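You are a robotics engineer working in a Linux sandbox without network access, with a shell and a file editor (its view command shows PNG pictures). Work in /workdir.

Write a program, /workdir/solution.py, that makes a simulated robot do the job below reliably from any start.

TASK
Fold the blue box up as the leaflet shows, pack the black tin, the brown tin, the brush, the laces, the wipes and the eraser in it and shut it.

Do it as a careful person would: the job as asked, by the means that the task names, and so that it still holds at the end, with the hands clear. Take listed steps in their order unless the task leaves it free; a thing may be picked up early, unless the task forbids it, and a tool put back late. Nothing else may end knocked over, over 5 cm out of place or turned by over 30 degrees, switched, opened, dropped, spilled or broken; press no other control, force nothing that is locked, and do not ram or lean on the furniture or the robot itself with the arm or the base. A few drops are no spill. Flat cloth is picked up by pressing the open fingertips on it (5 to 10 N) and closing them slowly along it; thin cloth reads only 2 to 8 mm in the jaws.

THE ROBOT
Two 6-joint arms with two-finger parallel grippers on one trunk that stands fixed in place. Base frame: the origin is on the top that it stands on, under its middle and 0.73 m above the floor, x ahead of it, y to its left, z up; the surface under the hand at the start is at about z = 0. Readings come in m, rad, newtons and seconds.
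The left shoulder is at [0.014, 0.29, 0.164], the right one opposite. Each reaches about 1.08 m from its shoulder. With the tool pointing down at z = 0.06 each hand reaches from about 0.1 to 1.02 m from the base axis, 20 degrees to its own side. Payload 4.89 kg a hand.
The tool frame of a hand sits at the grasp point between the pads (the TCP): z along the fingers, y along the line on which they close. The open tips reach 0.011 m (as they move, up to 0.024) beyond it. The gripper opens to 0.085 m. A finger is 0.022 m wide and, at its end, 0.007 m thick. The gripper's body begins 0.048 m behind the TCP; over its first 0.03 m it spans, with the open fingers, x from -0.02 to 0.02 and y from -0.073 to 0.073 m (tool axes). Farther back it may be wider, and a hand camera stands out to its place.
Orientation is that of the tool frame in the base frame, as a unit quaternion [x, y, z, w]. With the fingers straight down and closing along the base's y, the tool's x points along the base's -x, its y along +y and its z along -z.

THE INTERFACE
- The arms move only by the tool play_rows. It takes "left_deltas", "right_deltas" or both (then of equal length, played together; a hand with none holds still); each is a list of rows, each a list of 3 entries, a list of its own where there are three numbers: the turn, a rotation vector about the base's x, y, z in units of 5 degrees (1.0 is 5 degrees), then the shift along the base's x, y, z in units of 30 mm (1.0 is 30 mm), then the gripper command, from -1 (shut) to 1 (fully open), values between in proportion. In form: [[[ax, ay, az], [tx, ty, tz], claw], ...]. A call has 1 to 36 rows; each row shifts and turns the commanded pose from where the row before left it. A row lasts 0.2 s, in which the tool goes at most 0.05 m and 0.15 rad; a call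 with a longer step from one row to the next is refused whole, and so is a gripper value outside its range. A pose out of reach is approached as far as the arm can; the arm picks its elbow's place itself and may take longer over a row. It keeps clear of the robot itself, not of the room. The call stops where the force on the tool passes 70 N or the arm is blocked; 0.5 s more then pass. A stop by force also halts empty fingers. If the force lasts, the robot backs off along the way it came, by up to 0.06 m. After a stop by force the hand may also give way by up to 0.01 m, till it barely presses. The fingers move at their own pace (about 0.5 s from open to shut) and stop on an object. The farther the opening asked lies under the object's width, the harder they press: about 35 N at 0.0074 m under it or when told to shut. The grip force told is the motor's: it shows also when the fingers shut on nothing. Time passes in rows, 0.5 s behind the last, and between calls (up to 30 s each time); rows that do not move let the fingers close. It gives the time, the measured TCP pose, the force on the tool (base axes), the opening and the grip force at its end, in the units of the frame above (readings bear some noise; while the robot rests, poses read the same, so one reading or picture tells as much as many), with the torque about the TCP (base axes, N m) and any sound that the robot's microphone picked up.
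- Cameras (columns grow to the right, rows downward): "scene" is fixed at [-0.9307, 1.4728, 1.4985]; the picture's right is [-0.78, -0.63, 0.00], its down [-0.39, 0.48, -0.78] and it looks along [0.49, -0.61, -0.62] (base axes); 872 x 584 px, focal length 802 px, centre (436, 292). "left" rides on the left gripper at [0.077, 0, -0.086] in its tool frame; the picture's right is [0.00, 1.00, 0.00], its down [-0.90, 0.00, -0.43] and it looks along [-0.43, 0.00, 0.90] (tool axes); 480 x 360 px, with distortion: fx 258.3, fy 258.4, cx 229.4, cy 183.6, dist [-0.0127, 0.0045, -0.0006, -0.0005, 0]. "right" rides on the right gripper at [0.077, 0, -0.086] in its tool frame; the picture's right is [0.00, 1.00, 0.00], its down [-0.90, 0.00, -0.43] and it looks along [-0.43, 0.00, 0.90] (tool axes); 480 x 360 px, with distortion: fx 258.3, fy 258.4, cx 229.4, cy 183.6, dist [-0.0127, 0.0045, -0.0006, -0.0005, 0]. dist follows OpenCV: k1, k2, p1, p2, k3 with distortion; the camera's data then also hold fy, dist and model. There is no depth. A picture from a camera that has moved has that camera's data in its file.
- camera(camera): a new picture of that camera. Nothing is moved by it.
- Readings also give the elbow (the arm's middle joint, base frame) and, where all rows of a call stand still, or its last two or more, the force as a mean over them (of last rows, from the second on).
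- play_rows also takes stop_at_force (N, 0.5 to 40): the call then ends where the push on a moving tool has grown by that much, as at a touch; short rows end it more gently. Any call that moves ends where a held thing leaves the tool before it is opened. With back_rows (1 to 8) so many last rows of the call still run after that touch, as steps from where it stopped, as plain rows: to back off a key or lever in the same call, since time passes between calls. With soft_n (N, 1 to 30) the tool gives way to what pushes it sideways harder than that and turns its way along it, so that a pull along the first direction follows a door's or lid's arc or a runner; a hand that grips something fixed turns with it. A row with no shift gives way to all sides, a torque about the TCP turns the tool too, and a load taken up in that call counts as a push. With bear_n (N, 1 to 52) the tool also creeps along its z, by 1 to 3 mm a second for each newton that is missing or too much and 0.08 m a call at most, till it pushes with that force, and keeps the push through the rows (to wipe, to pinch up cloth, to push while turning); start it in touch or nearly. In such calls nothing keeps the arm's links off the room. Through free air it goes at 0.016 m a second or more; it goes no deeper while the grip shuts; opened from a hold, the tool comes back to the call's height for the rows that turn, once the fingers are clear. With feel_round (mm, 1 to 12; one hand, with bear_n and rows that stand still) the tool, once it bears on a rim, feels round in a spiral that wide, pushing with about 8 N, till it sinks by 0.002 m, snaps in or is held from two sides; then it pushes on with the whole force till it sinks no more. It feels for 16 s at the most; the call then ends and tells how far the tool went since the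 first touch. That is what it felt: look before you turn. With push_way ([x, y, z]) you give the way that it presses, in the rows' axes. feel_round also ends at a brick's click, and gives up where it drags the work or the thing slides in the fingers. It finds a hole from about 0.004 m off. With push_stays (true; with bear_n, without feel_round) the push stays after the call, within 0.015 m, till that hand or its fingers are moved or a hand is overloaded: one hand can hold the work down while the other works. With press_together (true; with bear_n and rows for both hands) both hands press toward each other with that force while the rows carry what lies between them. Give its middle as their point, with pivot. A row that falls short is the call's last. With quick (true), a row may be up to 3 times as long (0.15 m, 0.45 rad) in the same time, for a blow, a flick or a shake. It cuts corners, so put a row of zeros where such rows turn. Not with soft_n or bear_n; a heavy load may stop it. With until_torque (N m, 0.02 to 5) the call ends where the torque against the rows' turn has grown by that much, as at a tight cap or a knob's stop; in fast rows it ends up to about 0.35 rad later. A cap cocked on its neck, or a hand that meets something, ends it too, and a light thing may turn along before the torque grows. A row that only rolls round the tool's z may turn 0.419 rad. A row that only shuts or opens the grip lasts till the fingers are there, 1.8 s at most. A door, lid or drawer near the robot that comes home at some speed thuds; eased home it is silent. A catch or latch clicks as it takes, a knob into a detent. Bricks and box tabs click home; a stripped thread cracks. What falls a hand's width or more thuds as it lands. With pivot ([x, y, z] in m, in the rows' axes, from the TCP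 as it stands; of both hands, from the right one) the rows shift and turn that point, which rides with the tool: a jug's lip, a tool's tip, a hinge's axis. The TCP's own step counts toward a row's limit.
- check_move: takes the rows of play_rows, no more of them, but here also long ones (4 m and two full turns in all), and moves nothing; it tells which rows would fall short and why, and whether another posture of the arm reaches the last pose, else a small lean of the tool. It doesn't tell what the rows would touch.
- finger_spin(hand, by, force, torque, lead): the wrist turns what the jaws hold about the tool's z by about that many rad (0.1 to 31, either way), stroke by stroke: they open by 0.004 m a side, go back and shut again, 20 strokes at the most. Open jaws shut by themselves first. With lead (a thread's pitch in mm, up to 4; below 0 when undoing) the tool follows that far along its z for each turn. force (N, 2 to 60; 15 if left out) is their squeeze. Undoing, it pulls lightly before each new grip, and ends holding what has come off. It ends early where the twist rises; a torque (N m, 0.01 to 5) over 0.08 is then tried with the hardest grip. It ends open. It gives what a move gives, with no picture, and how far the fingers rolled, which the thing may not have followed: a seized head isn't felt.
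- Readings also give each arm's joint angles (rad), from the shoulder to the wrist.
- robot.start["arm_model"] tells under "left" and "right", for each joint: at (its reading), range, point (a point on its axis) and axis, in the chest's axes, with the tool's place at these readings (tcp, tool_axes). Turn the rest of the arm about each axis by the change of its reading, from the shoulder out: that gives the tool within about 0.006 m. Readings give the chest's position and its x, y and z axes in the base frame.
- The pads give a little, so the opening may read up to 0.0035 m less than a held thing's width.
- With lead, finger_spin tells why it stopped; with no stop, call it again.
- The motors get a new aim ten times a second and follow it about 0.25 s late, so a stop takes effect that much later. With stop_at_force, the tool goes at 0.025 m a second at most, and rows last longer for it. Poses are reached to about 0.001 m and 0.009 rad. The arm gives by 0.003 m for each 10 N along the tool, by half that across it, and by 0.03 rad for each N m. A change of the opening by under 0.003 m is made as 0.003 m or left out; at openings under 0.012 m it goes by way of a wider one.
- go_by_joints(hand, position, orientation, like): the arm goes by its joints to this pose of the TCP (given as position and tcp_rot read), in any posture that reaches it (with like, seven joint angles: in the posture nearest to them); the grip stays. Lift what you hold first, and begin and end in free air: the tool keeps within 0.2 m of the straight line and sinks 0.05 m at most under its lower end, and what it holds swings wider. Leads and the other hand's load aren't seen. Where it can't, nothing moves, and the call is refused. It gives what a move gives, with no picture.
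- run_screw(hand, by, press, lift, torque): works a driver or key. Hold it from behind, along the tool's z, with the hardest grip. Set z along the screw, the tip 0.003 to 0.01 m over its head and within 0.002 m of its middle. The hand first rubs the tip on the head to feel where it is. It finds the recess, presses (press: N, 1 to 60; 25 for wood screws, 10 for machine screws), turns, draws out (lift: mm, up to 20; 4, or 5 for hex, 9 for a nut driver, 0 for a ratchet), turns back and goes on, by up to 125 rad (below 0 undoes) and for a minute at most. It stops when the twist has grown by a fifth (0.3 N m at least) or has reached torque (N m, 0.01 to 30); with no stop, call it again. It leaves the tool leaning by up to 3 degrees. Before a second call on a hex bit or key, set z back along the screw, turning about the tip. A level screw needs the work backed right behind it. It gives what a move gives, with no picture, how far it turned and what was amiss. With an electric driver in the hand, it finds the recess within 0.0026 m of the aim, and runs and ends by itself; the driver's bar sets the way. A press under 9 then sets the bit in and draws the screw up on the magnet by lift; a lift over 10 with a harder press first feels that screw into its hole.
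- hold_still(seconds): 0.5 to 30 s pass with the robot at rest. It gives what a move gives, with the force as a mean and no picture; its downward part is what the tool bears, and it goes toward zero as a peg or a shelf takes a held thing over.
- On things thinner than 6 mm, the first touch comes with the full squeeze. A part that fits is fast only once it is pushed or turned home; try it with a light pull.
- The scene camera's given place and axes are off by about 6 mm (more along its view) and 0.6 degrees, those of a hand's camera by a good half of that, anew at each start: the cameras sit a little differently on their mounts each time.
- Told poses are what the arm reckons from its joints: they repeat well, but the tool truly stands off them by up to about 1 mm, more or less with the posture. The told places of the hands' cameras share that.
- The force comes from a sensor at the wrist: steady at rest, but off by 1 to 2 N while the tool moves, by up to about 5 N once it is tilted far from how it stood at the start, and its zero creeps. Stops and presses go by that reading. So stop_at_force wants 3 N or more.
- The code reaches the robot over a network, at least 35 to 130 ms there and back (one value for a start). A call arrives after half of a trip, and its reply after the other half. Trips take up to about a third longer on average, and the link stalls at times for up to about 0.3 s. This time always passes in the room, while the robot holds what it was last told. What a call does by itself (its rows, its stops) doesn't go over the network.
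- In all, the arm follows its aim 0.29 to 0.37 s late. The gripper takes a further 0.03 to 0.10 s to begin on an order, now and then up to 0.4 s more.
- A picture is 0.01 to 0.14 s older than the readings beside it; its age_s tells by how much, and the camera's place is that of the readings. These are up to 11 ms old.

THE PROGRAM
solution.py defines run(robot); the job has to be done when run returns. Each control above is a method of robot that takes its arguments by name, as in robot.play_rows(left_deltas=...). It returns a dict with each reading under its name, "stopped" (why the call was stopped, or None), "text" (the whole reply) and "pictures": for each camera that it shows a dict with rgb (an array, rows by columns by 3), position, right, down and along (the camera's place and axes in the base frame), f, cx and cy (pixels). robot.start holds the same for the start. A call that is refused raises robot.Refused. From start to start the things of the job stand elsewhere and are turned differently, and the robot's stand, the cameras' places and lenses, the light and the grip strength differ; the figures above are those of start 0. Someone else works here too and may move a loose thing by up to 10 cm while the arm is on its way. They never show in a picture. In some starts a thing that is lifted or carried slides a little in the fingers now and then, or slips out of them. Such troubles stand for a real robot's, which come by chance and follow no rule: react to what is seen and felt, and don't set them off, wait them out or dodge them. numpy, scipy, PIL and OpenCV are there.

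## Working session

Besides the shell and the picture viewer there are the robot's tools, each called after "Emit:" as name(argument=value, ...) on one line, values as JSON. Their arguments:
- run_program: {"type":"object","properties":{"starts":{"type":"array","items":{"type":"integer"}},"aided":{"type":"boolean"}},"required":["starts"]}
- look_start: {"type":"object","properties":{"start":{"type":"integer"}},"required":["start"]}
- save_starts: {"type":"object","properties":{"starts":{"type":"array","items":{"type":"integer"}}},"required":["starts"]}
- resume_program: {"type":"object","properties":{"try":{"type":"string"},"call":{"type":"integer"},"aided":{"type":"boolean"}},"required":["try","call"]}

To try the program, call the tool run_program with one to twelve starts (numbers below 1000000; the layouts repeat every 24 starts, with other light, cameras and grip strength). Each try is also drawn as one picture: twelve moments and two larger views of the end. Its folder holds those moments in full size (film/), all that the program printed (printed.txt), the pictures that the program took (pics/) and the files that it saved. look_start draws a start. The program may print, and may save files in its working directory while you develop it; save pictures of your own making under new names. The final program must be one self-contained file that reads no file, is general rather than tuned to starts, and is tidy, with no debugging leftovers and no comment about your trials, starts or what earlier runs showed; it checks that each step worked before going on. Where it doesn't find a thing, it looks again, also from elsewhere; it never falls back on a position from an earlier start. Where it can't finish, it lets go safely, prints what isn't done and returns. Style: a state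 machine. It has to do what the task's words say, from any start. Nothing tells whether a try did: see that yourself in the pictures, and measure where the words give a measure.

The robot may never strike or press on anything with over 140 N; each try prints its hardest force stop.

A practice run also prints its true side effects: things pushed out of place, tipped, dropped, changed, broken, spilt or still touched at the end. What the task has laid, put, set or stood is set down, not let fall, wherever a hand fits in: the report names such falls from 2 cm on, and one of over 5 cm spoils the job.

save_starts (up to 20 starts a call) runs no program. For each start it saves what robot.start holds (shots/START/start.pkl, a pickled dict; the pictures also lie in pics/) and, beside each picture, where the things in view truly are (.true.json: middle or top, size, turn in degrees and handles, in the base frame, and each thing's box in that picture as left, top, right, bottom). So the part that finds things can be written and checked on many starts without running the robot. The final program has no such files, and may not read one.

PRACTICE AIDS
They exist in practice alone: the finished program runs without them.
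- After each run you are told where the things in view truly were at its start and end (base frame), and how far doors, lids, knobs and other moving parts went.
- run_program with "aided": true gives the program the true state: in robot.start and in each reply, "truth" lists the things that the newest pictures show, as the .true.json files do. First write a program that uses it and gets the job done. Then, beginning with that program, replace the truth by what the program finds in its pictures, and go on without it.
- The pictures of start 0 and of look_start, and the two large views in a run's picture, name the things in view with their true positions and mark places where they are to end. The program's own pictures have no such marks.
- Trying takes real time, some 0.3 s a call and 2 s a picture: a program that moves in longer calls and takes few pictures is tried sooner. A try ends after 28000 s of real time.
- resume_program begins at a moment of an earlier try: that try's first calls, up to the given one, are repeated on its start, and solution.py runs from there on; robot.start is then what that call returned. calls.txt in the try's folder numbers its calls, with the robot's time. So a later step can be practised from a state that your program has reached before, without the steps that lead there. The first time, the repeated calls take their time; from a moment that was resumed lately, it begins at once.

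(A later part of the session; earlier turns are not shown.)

```bash
cd /workdir && cat src/e_sight.py
```

```text
# ---------------------------------------------------------------------------------------------
# Sight, with the two hand cameras.

LEAST_SHOWN = {"red": 0.45, "green": 0.45, "white": 0.55, "metal": 0.25, "wood": 0.38, "bristles": 0.42}
COLOURS = list(LEAST_SHOWN)
TINS = ("black tin", "brown tin")


def robot_balls(aim, hand):
    """Balls that cover what a hand's camera can see of the robot."""
    pose = aim[hand]
    half = pose.width / 2
    finger = [(s * (half + 0.006), h, 0.0135) for s in (-1, 1) for h in (0.001, 0.01, 0.02, 0.032, 0.044)]
    finger += [(s * (a * half + b), h, r) for s in (-1, 1) for a, b, h, r in (
        (0.9, 0.018, 0.052, 0.018), (0.7, 0.032, 0.064, 0.019), (0.5, 0.043, 0.075, 0.02), (0.3, 0.052, 0.087, 0.022),
        (0.3, 0.016, 0.07, 0.02))]
    own = [(*(pose.tcp + pose.axes @ (0, y, pose.lever[2] - h)), r) for y, h, r in finger]
    fixed = [(ARM_BASE[0], s * ARM_BASE[1], z, r) for s in (-1, 1)
             for z, r in ((0.0, 0.079), (0.04, 0.075), (0.1, 0.07), (0.16, 0.07))]
    fixed += [(0, 0, 0.02, 0.056), (0, 0, 0.06, 0.04)] + [(x, 0, 0.1, 0.036) for x in np.arange(-0.11, 0.06, 0.027)]
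    fixed += [(0, 0, z, 0.021) for z in np.arange(0.12, 0.5, 0.025)]
    arms = [arm_balls(h, aim[h])[0] + (0, 0, 0, 0.017) for h in "AB"]
    return np.concatenate([own, fixed, hand_balls(aim[other(hand)]), arms[0][:16], arms[1][:16],
                           arms["AB".index(other(hand))][16:]])


class View:
    """A picture, and the place that it was taken from.

    mount is the camera's error on its mount: a shift (m) and a turn (degrees) in its own axes.
    """

    def __init__(self, picture, mirror, hand, mount, balls):
        self.hand, self.mount = hand, mount
        self.rgb = cv2.GaussianBlur(np.asarray(picture["rgb"], np.float32), (0, 0), 0.6)
        self.position = mirror @ picture["position"]
        self.axes = mirror @ np.array([picture["right"], picture["down"], picture["along"]]).T
        self.focal = np.array([picture["f"], picture.get("fy", picture["f"])])
        self.centre = np.array([picture["cx"], picture["cy"]])
        self.dist = picture.get("dist", np.zeros(5))
        self.clear = self.unhidden(balls)

    def unhidden(self, balls):
        rows, columns = self.rgb.shape[:2]
        pixels = np.stack(np.meshgrid(np.arange(1, columns, 3), np.arange(1, rows, 3)), axis=-1)
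        rays = np.concatenate([(pixels - self.centre) / self.focal, np.ones((*pixels.shape[:2], 1))], axis=-1)
        rays /= np.linalg.norm(rays, axis=-1, keepdims=True)
        centres = (balls[:, :3] - self.position) @ self.axes
        tangents = np.sqrt(np.maximum((centres ** 2).sum(axis=1) - balls[:, 3] ** 2, 1e-9))
        clear = (rays @ centres.T < tangents).all(axis=-1).astype(np.float32)
        clear = cv2.resize(clear, (columns, rows), interpolation=cv2.INTER_NEAREST)
        return cv2.erode(clear, np.ones((5, 5)), borderValue=0)

    def past(self, carton):
        """The same view, without what the box's walls hide of things on the table."""
        view = copy.copy(self)
        view.clear = self.clear.copy()
        for name in PANELS:
            corners = carton.corners(name)
            if corners[:, 2].max() > 0.03:
                pixels = self.project(np.maximum(corners, (-1.0, -1.0, 0.03)))
                cv2.fillPoly(view.clear, [np.int32(np.round(pixels))], 0.0)
        return view

    def project(self, points):
        """Pixels of points; those behind the camera come to lie far outside the picture."""
        local = ((points - self.position) @ self.axes - self.mount[:3]) @ rotation(self.mount[3:])
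        depth = np.maximum(local[..., 2], 1e-3)
        x, y = local[..., 0] / depth, local[..., 1] / depth
        k1, k2, p1, p2, k3 = self.dist
        r2 = np.minimum(x * x + y * y, 1.6)
        gain = 1 + r2 * (k1 + r2 * (k2 + r2 * k3))
        near = r2 < 1.6
        u = x * gain + near * (2 * p1 * x * y + p2 * (r2 + 2 * x * x))
        v = y * gain + near * (2 * p2 * x * y + p1 * (r2 + 2 * y * y))
        return np.clip(np.stack([u, v], axis=-1) * self.focal + self.centre, -2e4, 2e4)

    def cast(self, points, z=0.0):
        """Where points seem to lie on a level plane."""
        rays = points - self.position
        return self.position + rays * ((z - self.position[2]) / np.minimum(rays[..., 2:], -0.02))

    @cached_property
    def colours(self):
        """For each colour that matters, how much each pixel has it, from 0 to 1."""
        red, green, blue = cv2.split(self.rgb)
        warm, purple = contrast(red, blue), contrast(red, green) + contrast(blue, green)
        found = {"blue": ramp(-warm, 0.08, 0.2) * ramp(contrast(blue, green), 0.03, 0.09),
                 "red": ramp(purple, 0.05, 0.13) * ramp(warm, 0.05, 0.12), "green": ramp(-purple, 0.16, 0.24)}
        plain = (1 - found["blue"]) * (1 - found["red"]) * (1 - found["green"])
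        found["white"] = plain * ramp(-warm, -0.19, -0.13) * ramp(green, 90, 140)
        found["wood"] = plain * ramp(warm, 0.06, 0.16) * ramp(green, 50, 80)
        found["bristles"] = plain * ramp(-green, -100, -70)
        found["metal"] = plain
        return found

    @cached_property
    def slopes(self):
        return edge_tensor(self.rgb)


def contrast(a, b):
    return (a - b) / (a + b + 12)


def edge_tensor(rgb):
    """How fast the colour changes at each pixel: the squares along columns and rows, and their product."""
    tone = np.sqrt(rgb + 10)
    du, dv = (cv2.Sobel(tone, -1, *way, scale=1 / 8) for way in ((1, 0), (0, 1)))
    return np.stack([(du * du).sum(axis=-1), (dv * dv).sum(axis=-1), (du * dv).sum(axis=-1)], axis=-1)


def ramp(value, low, high):
    return np.clip((value - low) / (high - low), 0, 1).astype(np.float32)


def sample(image, pixels):
    """An image's values at pixels (any shape with a last axis of two); 0 outside."""
    grid = np.asarray(pixels, np.float32)
    values = cv2.remap(image, grid if grid.ndim == 3 else grid[:, None], None, cv2.INTER_LINEAR)
    return values if grid.ndim == 3 else values[:, 0]


class Grid:
    """Square cells over a part of the table: x down the rows, y along the columns."""

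    def __init__(self, low, high, cell):
        self.low, self.cell = np.array(low), cell
        self.xy = np.stack(np.meshgrid(*(np.arange(a, b, cell) for a, b in zip(low, high)), indexing="ij"), axis=-1)

    def points(self, z):
        return np.concatenate([self.xy, np.full((*self.xy.shape[:2], 1), z)], axis=-1)

    def cells(self, points):
        """The columns and rows of points."""
        return (points[..., 1::-1] - self.low[::-1]) / self.cell

    def stamp(self, polygons, radius):
        """A square image, of a radius in m, of polygons given about its middle."""
        half = math.ceil(radius / self.cell)
        image = np.zeros((2 * half + 1, 2 * half + 1), np.uint8)
        for polygon in polygons:
            cv2.fillPoly(image, [np.int32(np.round((np.array(polygon)[:, 1::-1] / self.cell + half) * 16))], 1, shift=4)
        return image.astype(np.float32)

    def peak(self, score):
        index = np.unravel_index(np.argmax(score), score.shape)
        return float(score[index]), self.xy[index]


def match(image, stamp):
    return cv2.filter2D(image, -1, stamp, borderType=cv2.BORDER_CONSTANT)


def find_carton(views, carton, turns, reach):
    """Roughly where the box lies, within a reach of the given one and turned by one of the turns."""
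    middle = carton.place.xy
    grid = Grid(middle - reach - 0.42, middle + reach + 0.42, 0.006)
    signs = []
    for view in views:
        pixels = view.project(grid.points(CARD))
        signs.append((2 * sample(view.colours["blue"], pixels) - 1) * sample(view.clear, pixels))
    within = np.abs(grid.xy - middle).max(axis=-1) <= reach
    best = (-np.inf, None)
    for by in turns:
        turned = carton.moved(replace(carton.place, yaw=carton.place.yaw + by))
        score = 0.0
        for view, sign in zip(views, signs):
            shape = grid.stamp([view.cast(turned.corners(name), CARD)[:, :2] - middle for name in PANELS], 0.42)
            score = score + match(sign, 2 * shape - cv2.dilate(shape, np.ones((9, 9))))
        value, (x, y) = grid.peak(np.where(within, score, -np.inf))
        best = max(best, (value, Place(x, y, turned.place.yaw)), key=lambda pair: pair[0])
    return carton.moved(best[1])


def silhouette(view, carton):
    """An image of the card's faces as a camera should see them, and each panel's face height."""
    image = np.zeros(view.clear.shape, np.uint8)
    faces = {}
    for name, (axes, origin) in carton.frames.items():
        faces[name] = CARD if (view.position - origin) @ axes[:, 2] > 0 else 0.0
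        for z in {faces[name], CARD / 2}:
            cv2.fillPoly(image, [np.int32(np.round(view.project(carton.corners(name, z)) * 16))], 1, shift=4)
    return image.astype(np.float32), faces


def outline_marks(name, spacing=0.005):
    """Points along a panel's outline in its flat coordinates, and the outward normals there."""
    outline = np.array(PANELS[name].outline)
    following = np.roll(outline, -1, axis=0)
    sense = np.sign((outline[:, 0] * following[:, 1] - outline[:, 1] * following[:, 0]).sum())
    marks = []
    for a, b in zip(outline, following):
        length = np.linalg.norm(b - a)
        if length > 0.012:
            normal = sense * np.array([b[1] - a[1], a[0] - b[0]]) / length
            marks += [(*(a + (b - a) * t / length), *normal)
                      for t in np.linspace(0.004, length - 0.004, round(length / spacing))]
    return np.array(marks)


MARKS = {name: outline_marks(name) for name in PANELS}


def mark_pixels(view, carton, faces, shift=(0.0, 0.0)):
    """Pixels of all outline marks, shifted along their normals and their tangents."""
    points = []
    for name, marks in MARKS.items():
        axes, origin = carton.frames[name]
        flat = marks[:, :2] + shift[0] * marks[:, 2:] + shift[1] * marks[:, :1:-1] * (-1, 1)
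        points.append(np.c_[flat, np.full(len(flat), faces[name])] @ axes.T + origin)
    return view.project(np.concatenate(points))


def mark_lines(view, carton, faces):
    """Pixels of all outline marks, and the outline's outward normals there."""
    pixels = mark_pixels(view, carton, faces)
    tangents = mark_pixels(view, carton, faces, (0.0, 0.001)) - pixels
    normals = tangents[:, ::-1] * (1, -1) / (np.linalg.norm(tangents, axis=1, keepdims=True) + 1e-9)
    inward = ((mark_pixels(view, carton, faces, (0.001, 0.0)) - pixels) * normals).sum(axis=1) < 0
    return pixels, np.where(inward[:, None], -normals, normals)


def card_edges(view, carton, search):
    """Where the card's edge is seen, within search pixels of the marks on its silhouette.

    Gives the panels' faces, and for the marks: which were looked for, which were found, the edge's
    pixels and its normals.
    """
    image, faces = silhouette(view, carton)
    pixels, normals = mark_lines(view, carton, faces)
    offsets = np.arange(-search - 3, search + 3.1, 0.5)
    lines = pixels[:, None] + offsets[:, None] * normals[:, None]
    model = sample(image, lines)
    sought = ((sample(view.clear, lines).min(axis=1) > 0.5)
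              & (model[:, (offsets > 2.4) & (offsets < 6)].max(axis=1) < 0.5)
              & (model[:, (offsets < -0.9) & (offsets > -4)].min(axis=1) > 0.5))
    tint, blue = sample(view.rgb[..., 2] - view.rgb[..., 0], lines), sample(view.colours["blue"], lines)
    fall = tint[:, 4:-8] - tint[:, 8:-4]
    edge = (blue[:, 2:-10] > 0.6) & (blue[:, 10:-2] < 0.3)
    at = np.clip(np.argmax(fall * edge / (1 + np.abs(offsets[6:-6]) / (2 * search)), axis=1), 1, fall.shape[1] - 2)
    every = np.arange(len(at))
    before, top, after = fall[every, at - 1], fall[every, at], fall[every, at + 1]
    fine = np.clip(0.5 * (before - after) / np.minimum(before - 2 * top + after, -1e-3), -1, 1)
    found = sought & edge[every, at] & (top > 12)
    return faces, sought, found, pixels + (offsets[6 + at] + 0.5 * fine)[:, None] * normals, normals


def fit_carton(views, carton, loose=(), calibrate=False):
    """Fit the box's place, the loose panels' angles and, if asked, the cameras' mounts to the views.

    Gives the box and the share of its outline that is seen where it should be.
    """
    mounts = list({view.hand: view.mount for view in views}.values()) if calibrate else []
    start = np.r_[carton.place.x, carton.place.y, carton.place.yaw, [carton.angle(name) for name in loose],
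                  *mounts]
    spread = np.r_[0.03, 0.03, 10.0, [3.0] * len(loose), ([0.003] * 3 + [0.35] * 3) * len(mounts)]

    def apply(values):
        for mount, part in zip(mounts, values[3 + len(loose):].reshape(-1, 6)):
            mount[:] = part
        return carton.moved(Place(*values[:3])).bent(dict(zip(loose, values[3:])))

    values = start.copy()
    for search in (12, 8, 5, 3, 3):
        edges = [card_edges(view, apply(values), search) for view in views]

        def misses(trial):
            model = apply(trial)
            return np.concatenate([((mark_pixels(view, model, faces) - seen) * normals).sum(axis=1)[found]
                                   for view, (faces, _, found, seen, normals) in zip(views, edges)])

        miss = misses(values)
        slopes = np.array([(misses(values + 0.01 * row) - miss) / 0.01 for row in np.diag(spread)]).T
        step = np.zeros(len(values))
        for scale in np.geomspace(search, max(0.5, search / 6), 5):
            weights = 0.5 / (1 + ((miss + slopes @ step) / scale) ** 2) ** 2
            step = -np.linalg.solve(slopes.T * weights @ slopes + np.eye(len(values)),
                                    slopes.T * weights @ miss + (values - start) / spread)
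        values = values + step * spread
    fitting = (np.abs(misses(values)) < 1.5).sum()
    return apply(values), fitting / max(40, sum(sought.sum() for _, sought, *_ in edges))


def mismatch(views, carton):
    """By how many pixels the box's silhouette differs from what is blue."""
    return sum((view.clear * np.abs(silhouette(view, carton)[0] - view.colours["blue"])).sum() for view in views)


def locate_carton(views, shapes):
    """Where the box lies, if it is bent like one of some shapes and about where they are, or has been moved."""
    def fitted(carton):
        return fit_carton(views, carton, [name for name in ("far side", "near side") if carton.angle(name) > 60])[0]

    moved = [find_carton(views, shape, range(-60, 61, 4), 0.13) for shape in shapes[::2]]
    return min(map(fitted, shapes + moved), key=partial(mismatch, views)).place


def panel_angle(views, carton, name):
    """How far a panel is turned up: the angle at which its edges show best and the box covers what is blue."""
    chosen = np.concatenate([np.full(len(marks), panel == name) for panel, marks in MARKS.items()])
    middles = dict.fromkeys(PANELS, CARD / 2)

    def fitness(angle):
        model, seen, sought = carton.bent({name: angle}), 0.0, 20.0
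        for view in views:
            pixels, normals = (part[chosen] for part in mark_lines(view, model, middles))
            lines = pixels[:, None] + np.array([-3.5, -0.8, 0.0, 0.8, 3.5])[:, None] * normals[:, None]
            blue, clear = sample(view.colours["blue"], lines), sample(view.clear, lines).min(axis=1) > 0.5
            seen += (clear * np.maximum(blue[:, ::4].max(axis=1) - blue[:, 1:4].min(axis=1), 0)).sum()
            sought += clear.sum()
        return seen / sought - mismatch(views, model) / 1500

    angles = np.arange(-8.0, 121.0, 2.0)
    return float(angles[2 + np.argmax(np.convolve([fitness(angle) for angle in angles], (1, 2, 3, 2, 1), "valid"))])


class TopView:
    """The views blended on the plane of the items' tops: edges by direction, and colours."""

    def __init__(self, views, grid, height):
        self.grid = grid
        seen, edges, colours = 0.0, 0.0, {}
        for view in views:
            pixels = view.project(grid.points(height))
            clear = cv2.erode(sample(view.clear, pixels), np.ones((3, 3)))
            yy, xx, xy = cv2.split(edge_tensor(cv2.GaussianBlur(sample(view.rgb, pixels), (0, 0), 0.7)))
            edges = edges + np.array([xx - yy, 2 * xy]) * clear / (xx + yy + 0.12)
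            seen = seen + clear
            for name, image in view.colours.items():
                colours[name] = colours.get(name, 0.0) + sample(image, pixels) * clear
        self.edges = np.float32(edges / np.maximum(seen + 0.3, 1.3) * 1.3)
        self.colours = {name: image / np.maximum(seen, 0.5) for name, image in colours.items()}

    def guesses(self, kind, allowed, count=3):
        """The likeliest places of an item among the allowed cells."""
        grid, (points, normals) = self.grid, kind.marks
        radius = kind.length / 2 + 0.008
        turns = [0] if kind.round else range(-90, 90, 6)
        scores = []
        for yaw in turns:
            outline, ways = points @ turn(yaw).T, normals @ turn(yaw).T
            inside = grid.stamp([0.85 * outline], radius)
            stamps = np.zeros((2, *inside.shape), np.float32)
            rows, columns = np.round(outline[:, :2].T / grid.cell).astype(int) + len(inside) // 2
            np.add.at(stamps, (0, rows, columns), ways[:, 0] ** 2 - ways[:, 1] ** 2)
            np.add.at(stamps, (1, rows, columns), 2 * ways[:, 0] * ways[:, 1])
            edge = sum(map(match, self.edges, stamps)) / len(points)
            scores.append(edge * kind.likeness(match(self.colours[kind.colour], inside / inside.sum())))
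        score, places = np.max(scores, axis=0) * allowed, []
        for _ in range(count):
            index = np.unravel_index(np.argmax(score), score.shape)
            places.append(Place(*grid.xy[index], turns[np.argmax([s[index] for s in scores])]))
            score = score * (np.linalg.norm(grid.xy - grid.xy[index], axis=-1) > 0.008)
        return places


def item_edges(view, kind, places):
    """How clearly the marks of an item's outline show at each place (rows of x, y, yaw), and which are in view."""
    points, normals = kind.marks
    turns = np.array([turn(yaw) for yaw in places[:, 2]])
    points = np.einsum("pij,mj->pmi", turns, points) + (places * (1, 1, 0) + UP * kind.height)[:, None]
    normals = np.einsum("pij,mj->pmi", turns, normals)
    seen = sample(view.clear, view.project(points)) > 0.5
    if kind.round:
        ring, inner, outer = (np.sqrt(sample(view.rgb, view.project(points + by * normals)).mean(axis=-1) + 10)
                              for by in (0.0, -0.0025, 0.0025))
        return seen * np.maximum(ring - (inner + outer) / 2, 0), seen

    def across(marks):
        pixels = view.project(marks)
        u, v = np.moveaxis(view.project(marks + 0.001 * np.cross(UP, normals)) - pixels, -1, 0)
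        uu, vv, uv = np.moveaxis(sample(view.slopes, pixels), -1, 0)
        return np.sqrt(np.abs(v * v * uu + u * u * vv - 2 * u * v * uv) / (u * u + v * v + 1e-9))

    facing = ((view.position - points) * normals).sum(axis=-1) > 0
    return seen * (across(points) + 0.5 * facing * across(points * (1, 1, 0))), seen


def fit_item(views, kind, place):
    """Fit an item's place to the views. Gives the place, and how well its outline shows there, from 0 to 1."""
    best = np.array([place.x, place.y, place.yaw])
    shifts, spins = (sorted(range(-most, most + 1), key=abs) for most in ((4, 0) if kind.round else (2, 1)))
    pattern = np.array(list(itertools.product(shifts, shifts, spins)), float)
    for size in (0.0015, 0.0007, 0.0004):
        places = best + pattern * (size, size, size * 1500)
        strength, seen = np.array([item_edges(view, kind, places) for view in views]).swapaxes(0, 1)
        index = np.argmax((strength / (strength + 1.5)).sum(axis=(0, 2)))
        best = places[index]
    shown = (strength / (strength + 0.3)).sum(axis=0)[index] / np.maximum(seen.sum(axis=0)[index], 1)
    return Place(*best), float(np.sort(shown)[:len(shown) // 2].mean())


def rated(views, top, kind, guess):
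    """How well an item's outline and colour show near a guess (1: just well enough), and the place that fits best."""
    place, shown = fit_item(views, kind, guess)
    inside = place.at(0, 0) + 0.7 * kind.marks[0] @ turn(place.yaw).T
    colour = sample(top.colours[kind.colour], top.grid.cells(inside)).mean()
    return shown * kind.likeness(colour) / LEAST_SHOWN[kind.colour], place


def warmth(views, place):
    """How brown a tin's label is, in the view with the least glare."""
    kind, most = KINDS[TINS[0]], -1.0
    points = place.at(0.0, 0.0, kind.height) + np.concatenate([part * kind.marks[0] for part in (0.3, 0.55, 0.75)])
    for view in views:
        pixels = view.project(points)
        if sample(view.clear, pixels).min() > 0.5:
            red, _, blue = np.median(sample(view.rgb, pixels), axis=0)
            most = max(most, contrast(red, blue))
    return most


def find_items(views, room, names, low, high, strictness=1.0, tumbled=False):
    """The room with those named items that are seen between two corners, clear of its other things.

    An item is looked for as it last lay, or else in all the ways that it can lie.
    """
    views = [view.past(room.carton) for view in views]
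    grid = Grid(np.subtract(low, 0.05), np.add(high, 0.05), 0.0025)
    top = cache(partial(TopView, views, grid))
    within = ((grid.xy > low) & (grid.xy < high)).all(axis=-1)
    room = room.without(*names)
    for name in sorted(names, key=lambda name: COLOURS.index(KINDS[name].colour)):
        free = room.but(carton=None).distance(grid.points(0.01).reshape(-1, 3)).reshape(within.shape) > 0.01
        fits = []
        for kind in KINDS[name].ways_to_lie() if tumbled else [room.kinds[name]]:
            plane = top(round(kind.height, 2))
            fits += [(*rated(views, plane, kind, guess), kind) for guess in plane.guesses(kind, within & free)]
        score, place, kind = max(fits, key=lambda fit: fit[0])
        if score > strictness:
            room = room.having({name: place}).but(kinds={**room.kinds, name: kind})
    if set(TINS) <= set(names):
        tins = sorted((room.items[name] for name in TINS if name in room.items), key=partial(warmth, views))
        lone_brown = len(tins) == 1 and warmth(views, tins[0]) > 0.165
        room = room.without(*TINS).having(dict(zip(TINS[::-1] if lone_brown else TINS, tins)))
    return room


def find_leaflet(views):
    """The leaflet's place, by the white line of its foot; None where there is none."""
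    grid = Grid((-0.35, -0.45), (0.7, 0.7), 0.003)
    paper, seen = 0.0, 0.0
    for view in views:
        pixels = view.project(grid.points(0.0))
        paper = paper + sample(view.colours["white"] * view.clear, pixels)
        seen = seen + sample(view.clear, pixels)
    paper = (2 * paper - seen) / np.maximum(seen, 1.0)
    best = (0.3, None)
    for yaw in itertools.chain(range(-30, 31), range(150, 211)):
        def strip(near, half):
            return grid.stamp([np.array([(near, -half, 0), (0.008, -half, 0), (0.008, half, 0), (near, half, 0)])
                               @ turn(yaw).T], 0.25)
        foot, about = strip(0.0015, LEAFLET_HALF), strip(-0.008, LEAFLET_HALF + 0.025)
        behind = (grid.xy[..., 0] < 0.1) == (yaw > 90)
        value, (x, y) = grid.peak(match(paper, (2 * foot - about) / about.sum()) * behind)
        best = max(best, (value, Place(x, y, yaw)), key=lambda pair: pair[0])
    return best[1]
```

```bash
cd /workdir && cat src/a_rig.py src/c_room.py
```

```text
"""Fold the blue box up as the leaflet shows, pack the six items in it and shut it.

The job is a state machine (class Job, at the end). It surveys the table with the hand cameras, plans
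where the box has to lie for each step, sets aside the items that are in the way, and then goes through
the steps: sides, ears, front wall with its tabs, the lid's wings and flap, the items, the lid. Each step
is checked by sight or feel. After a trouble the hands let go, look again and take the step up anew.

Lengths are in m, angles in degrees, forces in N.
"""
import copy
import itertools
import math
import re
from collections import Counter
from contextlib import suppress
from dataclasses import astuple, dataclass, field, replace
from enum import Enum
from functools import cache, cached_property, lru_cache, partial

import cv2
import numpy as np
from scipy.spatial.transform import Rotation

UP = np.array([0.0, 0.0, 1.0])
DOWN = np.diag([-1.0, 1.0, -1.0])
OPEN = 0.085
FINGER_HALF = 0.011


class Trouble(Exception):
    """A step did not work out."""


class Bump(Trouble):
    """A hand met something."""


class NoWay(Trouble):
    """A hand finds no free way to a pose."""

    def __init__(self, complaint, **poses):
        super().__init__(complaint)
        self.poses = poses


class Slip(Trouble):
    """A held thing left the fingers."""


def turn(degrees):
    """Rotation about the vertical."""
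    c, s = arc(1.0, degrees)
    return np.array([[c, -s, 0.0], [s, c, 0.0], [0.0, 0.0, 1.0]])


def rotation(vector):
    """Rotation by a rotation vector in degrees."""
    return cv2.Rodrigues(np.radians(np.array(vector, float)))[0]


def arc(radius, degrees):
    return radius * math.cos(math.radians(degrees)), radius * math.sin(math.radians(degrees))


def heading(degrees):
    """Level unit vector."""
    return np.array([*arc(1.0, degrees), 0.0])


def wrap(degrees, period=360.0):
    return (degrees + period / 2) % period - period / 2


def tip_length(width):
    """How far the fingertips reach beyond the TCP at an opening."""
    return float(np.interp(width, [0, 0.02, 0.03, 0.04, 0.05, 0.06, 0.07, 0.078, 0.085],
                           [0.0239, 0.0241, 0.0236, 0.0226, 0.0211, 0.019, 0.0163, 0.0137, 0.011]))


@dataclass(frozen=True, eq=False)
class Pose:
    """A hand's pose, given by a point at its fingertips.

    yaw turns the hand about the vertical (0: camera toward -x), lean tips its body toward a level
    direction (a vector as long as the angle, in degrees), and offset tells where the point lies
    from the middle of the fingertips, along the tool's x and y.
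    """
    point: tuple
    yaw: float = 0.0
    lean: tuple = (0.0, 0.0, 0.0)
    width: float = 0.0
    offset: tuple = (0.0, 0.0)

    @cached_property
    def axes(self):
        return rotation((-self.lean[1], self.lean[0], 0.0)) @ turn(self.yaw) @ DOWN

    @cached_property
    def lever(self):
        return np.array([*self.offset, tip_length(self.width)])

    @cached_property
    def tcp(self):
        return np.array(self.point) - self.axes @ self.lever

    def but(self, **changes):
        return replace(self, **changes)

    def at_height(self, z):
        return self.but(point=(self.point[0], self.point[1], z))

    def shifted(self, by):
        return self.but(point=np.array(self.point) + by)

    def backed(self, distance):
        return self.shifted(-distance * self.axes[:, 2])

    def opened(self, width):
        return self.like(self.but(width=width))

    def like(self, other):
        """The same tool pose, told by the opening and the point of another."""
        return self.but(point=self.tcp + self.axes @ other.lever, width=other.width, offset=other.offset)

    def apart(self, other):
        """How far two tool poses differ, a turn counted at the wrist."""
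        return float(np.linalg.norm(self.tcp - other.tcp) + 0.17 * np.abs(self.axes - other.axes).max())

    def toward(self, other, part):
        def mix(a, b):
            return np.array(a, float) * (1 - part) + np.array(b, float) * part
        return other.but(point=mix(self.point, other.point), yaw=float(mix(self.yaw, other.yaw)),
                         lean=mix(self.lean, other.lean))


class Rig:
    """The two arms, in a frame mirrored so that hand A is on the +y side, where the box's lid lies."""

    def __init__(self, robot):
        self.robot = robot
        self.reply, self.sounds = robot.start, ""
        self.set_sides(False)

    def set_sides(self, mirrored):
        self.mirrored = mirrored
        self.mirror = np.diag([1.0, -1.0 if mirrored else 1.0, 1.0])
        self.side = dict(zip("AB", ("right", "left") if mirrored else ("left", "right")))
        self.aim = {}
        for hand in "AB":
            self.aim[hand] = Pose((0, 0, 0), width=min(OPEN, self.opening(hand)))
            self.sync(hand)

    def note(self, reply):
        self.reply = reply
        self.sounds += reply.get("heard") or ""

    def read(self, hand, name):
        return np.array(self.reply[f"{self.side[hand]}_{name}"], float)

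    def opening(self, hand):
        return float(self.read(hand, "grip_width"))

    def force(self, hand):
        return self.mirror @ self.read(hand, "contact_force")

    def measured(self, hand):
        """Where a hand is, told like the pose that it was last sent to."""
        axes = self.mirror @ Rotation.from_quat(self.read(hand, "tcp_rot")).as_matrix() @ self.mirror
        back = -axes[:, 2]
        level = math.hypot(back[0], back[1])
        lean = np.array([back[0], back[1], 0.0]) * math.degrees(math.atan2(level, back[2])) / max(level, 1e-9)
        flat = Pose((0, 0, 0), 0.0, lean).axes.T @ axes
        joints = self.read(hand, "joint angles")
        rough = math.degrees(joints[0] - joints[6]) * (1 if hand == "B" else -1)
        yaw = rough + wrap(-math.degrees(math.atan2(flat[1, 0], flat[0, 0])) - rough)
        aim = self.aim[hand]
        point = self.mirror @ self.read(hand, "position") + axes @ aim.lever
        return aim.but(point=point, yaw=yaw, lean=lean)

    def sync(self, *hands):
        """Let the next move start from where the hands are."""
        for hand in hands:
            self.aim[hand] = self.measured(hand)

    def steps(self, ways, step, swing):
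        """Cut the hands' ways (lists of poses, played together) into steps of one row each."""
        now = {hand: self.aim[hand] for hand in ways}
        steps = []
        for leg in range(max(len(way) for way in ways.values())):
            goals = {hand: way[min(leg, len(way) - 1)] for hand, way in ways.items()}
            now = {hand: now[hand].like(goals[hand]) for hand in ways}
            count = 1
            for hand, goal in goals.items():
                angle = abs(goal.yaw - now[hand].yaw) + np.linalg.norm(np.subtract(goal.lean, now[hand].lean))
                shift = np.linalg.norm(np.subtract(goal.point, now[hand].point))
                count = max(count, math.ceil(angle / swing), math.ceil(shift / step))
            steps += [{hand: now[hand].toward(goals[hand], (i + 1) / count) for hand in ways} for i in range(count)]
            now = goals
        return steps

    def rows(self, steps):
        rows = {}
        for hand in steps[0]:
            poses = [self.aim[hand]] + [step[hand] for step in steps]
            rows[f"{self.side[hand]}_deltas"] = [
                [(Rotation.from_matrix(self.mirror @ b.axes @ a.axes.T @ self.mirror).as_rotvec(True) / 5).tolist(),
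                 (self.mirror @ (b.tcp - a.tcp) / 0.03).tolist(), min(1.0, 2 * b.width / OPEN - 1)]
                for a, b in zip(poses, poses[1:])]
        return rows

    def go(self, step=0.04, swing=8.0, rest=0, guard=None, carrying=False, **ways):
        """Move the hands through poses.

        step (m) and swing (degrees) are the most for one row, rest is a number of still rows at the
        end, and guard a force at which the move ends with a Bump.
        """
        ways = {hand: [way] if isinstance(way, Pose) else list(way) for hand, way in ways.items()}
        steps = self.steps(ways, step, swing)
        steps += steps[-1:] * rest
        options = {"stop_at_force": guard} if guard else {}
        while steps:
            part, steps = steps[:36], steps[36:]
            self.note(self.robot.play_rows(**self.rows(part), **options))
            self.aim.update(part[-1])
            stopped = self.reply["stopped"]
            if not stopped and "out of reach" in self.reply["text"]:
                self.sync("A", "B")
                raise NoWay("a pose was out of reach", **{hand: self.aim[hand] for hand in ways})
            if stopped:
                self.sync("A", "B")
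                row = re.search(r"row (\d+)", stopped)
                if "left the tool" not in stopped:
                    raise (Bump if "force" in stopped else Trouble)(stopped)
                if carrying or not row:
                    raise Slip(stopped)
                steps = part[int(row.group(1)) - 1:] + steps
                steps = self.steps({hand: [pose] for hand, pose in steps[0].items()}, step, swing) + steps[1:]

    def allows(self, hand, way):
        """Whether the robot finds every pose along a way in reach."""
        steps = self.steps({hand: way}, 0.08, 30.0)
        steps = steps[::-math.ceil(len(steps) / 36)][::-1]
        try:
            return "fall short" not in self.robot.check_move(**self.rows(steps))["text"]
        except self.robot.Refused:
            return False

    def grip(self, hand, width, rest=2, **options):
        """Open or shut a hand where it is."""
        self.go(**{hand: self.aim[hand].opened(width)}, rest=rest, **options)

    def bear(self, hand, pose, give):
        """Press at a pose, by aiming beyond it by as much as the arm is to give."""
        self.go(**{hand: pose.shifted(-give)}, step=0.002, rest=2)

    def heard(self, sound):
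        return sound in self.sounds

    def wait(self, seconds):
        self.note(self.robot.hold_still(seconds=seconds))

    def require(self, condition, complaint):
        if not condition:
            raise Trouble(complaint)


@dataclass(frozen=True)
class Place:
    """A frame on the table."""
    x: float
    y: float
    yaw: float

    @property
    def xy(self):
        return np.array([self.x, self.y])

    def at(self, x, y, z=0.0):
        return np.array([self.x, self.y, 0.0]) + turn(self.yaw) @ (x, y, z)

    def local(self, points):
        return (np.array(points) - (self.x, self.y, 0.0)) @ turn(self.yaw)

    def way(self, degrees):
        return heading(self.yaw + degrees)

    def frame(self, x, y, yaw=0.0):
        """A frame that is given within this one."""
        return Place(*self.at(x, y)[:2], self.yaw + yaw)

    def toward(self, other, part):
        return Place(self.x + part * (other.x - self.x), self.y + part * (other.y - self.y),
                     self.yaw + part * (other.yaw - self.yaw))

    def apart(self, other, lever=0.15):
        """How far two frames differ, a turn counted at the end of a lever."""
        return math.hypot(self.x - other.x, self.y - other.y) + lever * math.radians(abs(self.yaw - other.yaw))


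# ---------------------------------------------------------------------------------------------
# Room to move. Hands and arms are covered with balls (rows of x, y, z, radius).

ARM_BASE = np.array([0.06, -0.42, 0.164])
FOOT, WIDE_FOOT = 0.075, 0.11
TABLE_BACK, TABLE_SIDE = -0.025, -0.48
CAMERA, CAMERA_BALL = np.array([0.077, 0.0, -0.086]), 0.023
LEAFLET_HALF, LEAFLET_DEPTH, LEAFLET_TOP, LEAFLET_LEAN = 0.21, 0.193, 0.265, 30.0
RESTS = {"A": [Pose((0.27, 0.31, 0.24), -90.0), Pose((0.36, 0.44, 0.33), -45.0)],
         "B": [Pose((0.28, -0.29, 0.2), 90.0), Pose((0.36, -0.44, 0.33), 45.0)]}


def other(hand):
    return "B" if hand == "A" else "A"


def hand_balls(pose):
    """The balls of a hand; the first four are its fingertips."""
    half = pose.width / 2
    balls = [(x, s * (half + 0.005), 0.005, 0.005) for x in (-0.007, 0.007) for s in (-1, 1)]
    for s in (-1, 1):
        balls += [(x, s * (half + 0.0065), h, 0.007) for x in (-0.005, 0.005) for h in (0.014, 0.028)]
        balls += [(0, s * (0.9 * half + 0.016), 0.054, 0.016), (0, s * (0.25 * half + 0.042), 0.088, 0.021),
                  (0.08, s * 0.018, 0.122, CAMERA_BALL)]
    balls += [(-0.04, 0, 0.12, 0.02), (0, 0, 0.11, 0.04), (0, 0, 0.16, 0.044), (0, 0, 0.21, 0.048)]
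    balls = np.array(balls)
    local = balls[:, :3] * (1, 1, -1) + (0, 0, pose.lever[2])
    return np.c_[pose.tcp + local @ pose.axes.T, balls[:, 3]]


def arm_swing(wrist):
    """The first joint's angle for a wrist point, told from arm B's base."""
    return math.degrees(math.atan2(wrist[1], wrist[0]) - math.asin(0.134 / max(math.hypot(*wrist[:2]), 0.135)))


def unwound(hand, pose):
    """The same pose, with the yaw that keeps the last joint nearest the middle of its range."""
    side = -1.0 if hand == "A" else 1.0
    swing = side * arm_swing((pose.tcp - 0.242 * pose.axes[:, 2]) * (1, side, 1) - ARM_BASE)
    return pose.but(yaw=swing + wrap(pose.yaw - swing))


def arm_balls(hand, pose):
    """The balls of an arm (the first eight are its upper arm), and how well it reaches the pose (m)."""
    flip = np.array([1.0, -1.0 if hand == "A" else 1.0, 1.0])
    axes = pose.axes * flip[:, None] * flip
    wrist = pose.tcp * flip - 0.242 * axes[:, 2] - ARM_BASE
    radius = math.hypot(wrist[0], wrist[1])
    swing = arm_swing(wrist)
    ahead, across = heading(swing), heading(swing + 90)
    link = (axes[:, 2] @ ahead) * UP - axes[2, 2] * ahead
    knuckle = wrist - 0.0997 * link / np.linalg.norm(link)
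    out, high = knuckle @ ahead, knuckle[2]
    span = math.hypot(out, high)
    raised = math.atan2(out, high) - math.acos(min(1.0, (0.425 ** 2 + span ** 2 - 0.392 ** 2) / (0.85 * span)))
    elbow = 0.425 * (math.sin(raised) * ahead + math.cos(raised) * UP)
    parts = np.linspace(0, 1, 8)[:, None]
    points = np.concatenate([0.131 * across + parts * (elbow + 0.007 * across),
                             (elbow + 0.007 * across) * (1 - parts) + (knuckle - 0.127 * across) * parts,
                             [knuckle - 0.06 * across, knuckle, (knuckle + wrist) / 2, wrist]])
    radii = [0.06] + [0.052] * 6 + [0.06, 0.058] + [0.043] * 6 + [0.05] * 5
    roll = abs(pose.yaw * flip[1] - swing)
    reach = min(span - 0.15, 0.79 - span, radius - 0.19, ARM_BASE[0] + points[7, 0] + 0.26, (178 - roll) / 400,
                (86 - swing) / 400)
    return np.c_[(ARM_BASE + points) * flip, radii], reach


def body_balls(fingers, arm):
    """The balls that the other arm has to keep off: those of a hand and its arm, and a wide one at the shoulder."""
    return np.concatenate([fingers, arm, [(*arm[0, :3], 0.085)]])


def own_gap(balls, shoulder):
    """How far a hand's and its wrist's balls stay off the room that the robot keeps free round their arm's base."""
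    base = ARM_BASE * (1, -np.sign(shoulder[1]), 1)
    spare = 0.085 + 1.32 * balls[:, 3]
    return min((np.linalg.norm(balls[:, :3] - shoulder, axis=1) - spare + 0.02 * (balls[:, 3] == CAMERA_BALL)).min(),
               (post_distance(balls[:, :3], base[0], base[1], 0.0, base[2]) - spare).min())


@lru_cache(maxsize=8)
def resting_balls(hand, pose):
    return body_balls(hand_balls(pose), arm_balls(hand, pose)[0])


def ball_gap(a, b):
    return float((np.linalg.norm(a[:, None, :3] - b[None, :, :3], axis=2) - a[:, None, 3] - b[None, :, 3]).min())


def robot_distance(points, foot=FOOT):
    """How far points are from the camera mast and from the arms' bases, whose radius is foot."""
    return np.min([post_distance(points, 0, 0, 0.05, 0.045), post_distance(points, 0, 0, 0.018, 2.0),
                   block_distance(points, (-0.13, -0.027, 0.09), (0.07, 0.027, 0.112)),
                   post_distance(points, ARM_BASE[0], ARM_BASE[1], foot, 0.23),
                   post_distance(points, ARM_BASE[0], -ARM_BASE[1], foot, 0.23)], axis=0)


@dataclass(frozen=True)
class Room:
    """What stands on the table, and what has been learnt about it.

    The leaflet's frame lies on its foot line, with x pointing behind it. items holds the items' places, kinds
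    the way that each lies, and fallen those that have left the fingers. load is the grasp in which one is
    carried, barred holds hands and poses that they could not reach, and retry counts the failures of the task in hand.
    """
    leaflet: Place = None
    carton: Carton = None
    items: dict = field(default_factory=dict)
    kinds: dict = field(default_factory=KINDS.copy)
    fallen: frozenset = frozenset()
    load: "Grasp" = None
    barred: tuple = ()
    retry: int = 0

    def varied(self, choices):
        """Choices in their order, or, where that has failed twice, in another one."""
        order = np.random.default_rng(self.retry).permutation(len(choices))
        return choices if self.retry < 2 else [choices[index] for index in order]

    def but(self, **changes):
        return replace(self, **changes)

    def bare(self):
        return Room(self.leaflet, barred=self.barred)

    def without(self, *names):
        return self.but(items={name: place for name, place in self.items.items() if name not in names})

    def having(self, items):
        return self.but(items={**self.items, **items})

    def bars(self, hand, pose):
        return any(pose.apart(barred) < 0.04 for owner, barred in self.barred if owner == hand)

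    def encloses(self, place):
        """Whether a place lies on the box's floor."""
        x, y, _ = np.abs(self.carton.place.local(place.at(0, 0))) if self.carton else np.ones(3)
        return x < FLOOR_X and y < FLOOR_Y

    def distance(self, points):
        """How far points are from the leaflet, the items and the box."""
        gaps = [np.full(len(points), 1.0)]
        if self.leaflet:
            u, v, z = self.leaflet.local(points).T
            face = arc(1.0, LEAFLET_LEAN)[1] * z - arc(1.0, LEAFLET_LEAN)[0] * u
            beside = np.abs(v) - LEAFLET_HALF
            front = np.max([face, -u, z - LEAFLET_TOP, u - LEAFLET_DEPTH], axis=0)
            gaps.append(np.where((front > 0) & (beside > 0), np.hypot(front, beside), np.maximum(front, beside)))
        gaps += [item_distance(points, self.kinds[name], place) for name, place in self.items.items()]
        if self.carton:
            gaps.append(self.carton.distance(points))
        return np.min(gaps, axis=0)

    def level(self, kind, place):
        """The height of what an item would lie on at a place."""
        under = [self.kinds[name].height for name, lying in self.items.items()
                 if item_distance(kind.rim(place), self.kinds[name], lying).min() < -0.002]
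        return CARD * self.encloses(place) + max(under, default=0.0)

    def gap(self, beside=None, **poses):
        """The least clearance or reach to spare (m) of hands at poses.

        A hand that is not given stands at the pose beside, or else at its farthest rest. A barred pose
        is a last resort.
        """
        gaps, bodies = [], []
        for hand in "AB":
            if hand not in poses:
                bodies.append(resting_balls(hand, beside or RESTS[hand][-1]))
                continue
            pose = poses[hand]
            fingers = hand_balls(pose)
            arm, reach = arm_balls(hand, pose)
            load = [self.load.balls(pose)] if self.load and hand == "B" else []
            balls, upper = np.concatenate([fingers, arm[3:], *load]), fingers[fingers[:, 3] > 0.01]
            near = np.minimum(robot_distance(balls[:, :3]), self.distance(balls[:, :3])) - balls[:, 3]
            gaps += [reach, near.min(), (upper[:, 2] - upper[:, 3]).min(), ball_gap(fingers, arm[:8]),
                     own_gap(np.concatenate([fingers, arm[16:]]), arm[0, :3]),
                     max(pose.point[0] - TABLE_BACK, pose.point[2] * 10), 0.001 if self.bars(hand, pose) else 1.0]
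            bodies.append(body_balls(fingers, arm))
        return float(min(ball_gap(*bodies) - 0.008, *gaps))

    def least_gap(self, moments, floor=-1.0, beside=None):
        """The least gap over moments (each a dict of poses); it gives up below floor."""
        least = 1.0
        for poses in moments:
            least = min(least, self.gap(beside, **poses))
            if least < floor:
                break
        return least

    def carton_gap(self, carton):
        """Clearance of the box. Card that lies flat passes under the robot's feet; raised card keeps well off them."""
        rim = carton.rim()
        raised = rim[rim[:, 2] > 0.012]
        return float(np.r_[self.but(carton=None).distance(rim), robot_distance(raised, WIDE_FOOT)].min())


def best_of(choices, gap_of, enough):
    """The first choice with enough clearance, or else the one with the most; gives (choice, gap)."""
    best, most = None, -1.0
    for choice in choices:
        gap = gap_of(choice, most)
        if gap > most:
            best, most = choice, gap
        if most >= enough:
            break
    return best, most


def routes(hand, start, goal):
    """Ways from one pose to another: up, across (straight or through open room) and down."""
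    low = max(start.point[2], goal.point[2])
    for z in [low] + [z for z in (0.1, 0.15, 0.22, 0.3, 0.36) if z > low + 0.01]:
        a, b = start.at_height(z), goal.at_height(z)
        yield [a, b, goal]
        yield [a, b.but(yaw=a.yaw, lean=a.lean), b, goal]
        yield [a, a.but(yaw=b.yaw, lean=b.lean), b, goal]
        for x, y in ((0.22, 0.12), (0.27, 0.24), (0.33, 0.33)):
            via = a.but(point=(x, y if hand == "A" else -y, z), lean=(0.0, 0.0, 0.0))
            yield [a, via, via.but(yaw=b.yaw), b, goal]


def sighting(hand, target, yaw, height, tilt=10.0, width=0.0):
    """A pose that holds the hand's camera at a height, with a target in the middle of its free view."""
    pose = Pose((0, 0, 0), yaw, heading(yaw) * tilt, width)
    eye = np.array([target[0], target[1], height]) - heading(yaw) * height * math.tan(math.radians(11 - tilt))
    return unwound(hand, pose.but(point=eye - pose.axes @ (CAMERA - pose.lever)))


def sight_gap(hand, pose, target):
    """How far the line from a hand's camera to a target stays off the robot."""
    line = np.linspace(pose.tcp + pose.axes @ CAMERA, (target[0], target[1], 0.02), 16)
    return min(robot_distance(line).min(), ball_gap(np.c_[line, np.full(16, 0.017)], arm_balls(hand, pose)[0][:16]))
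```

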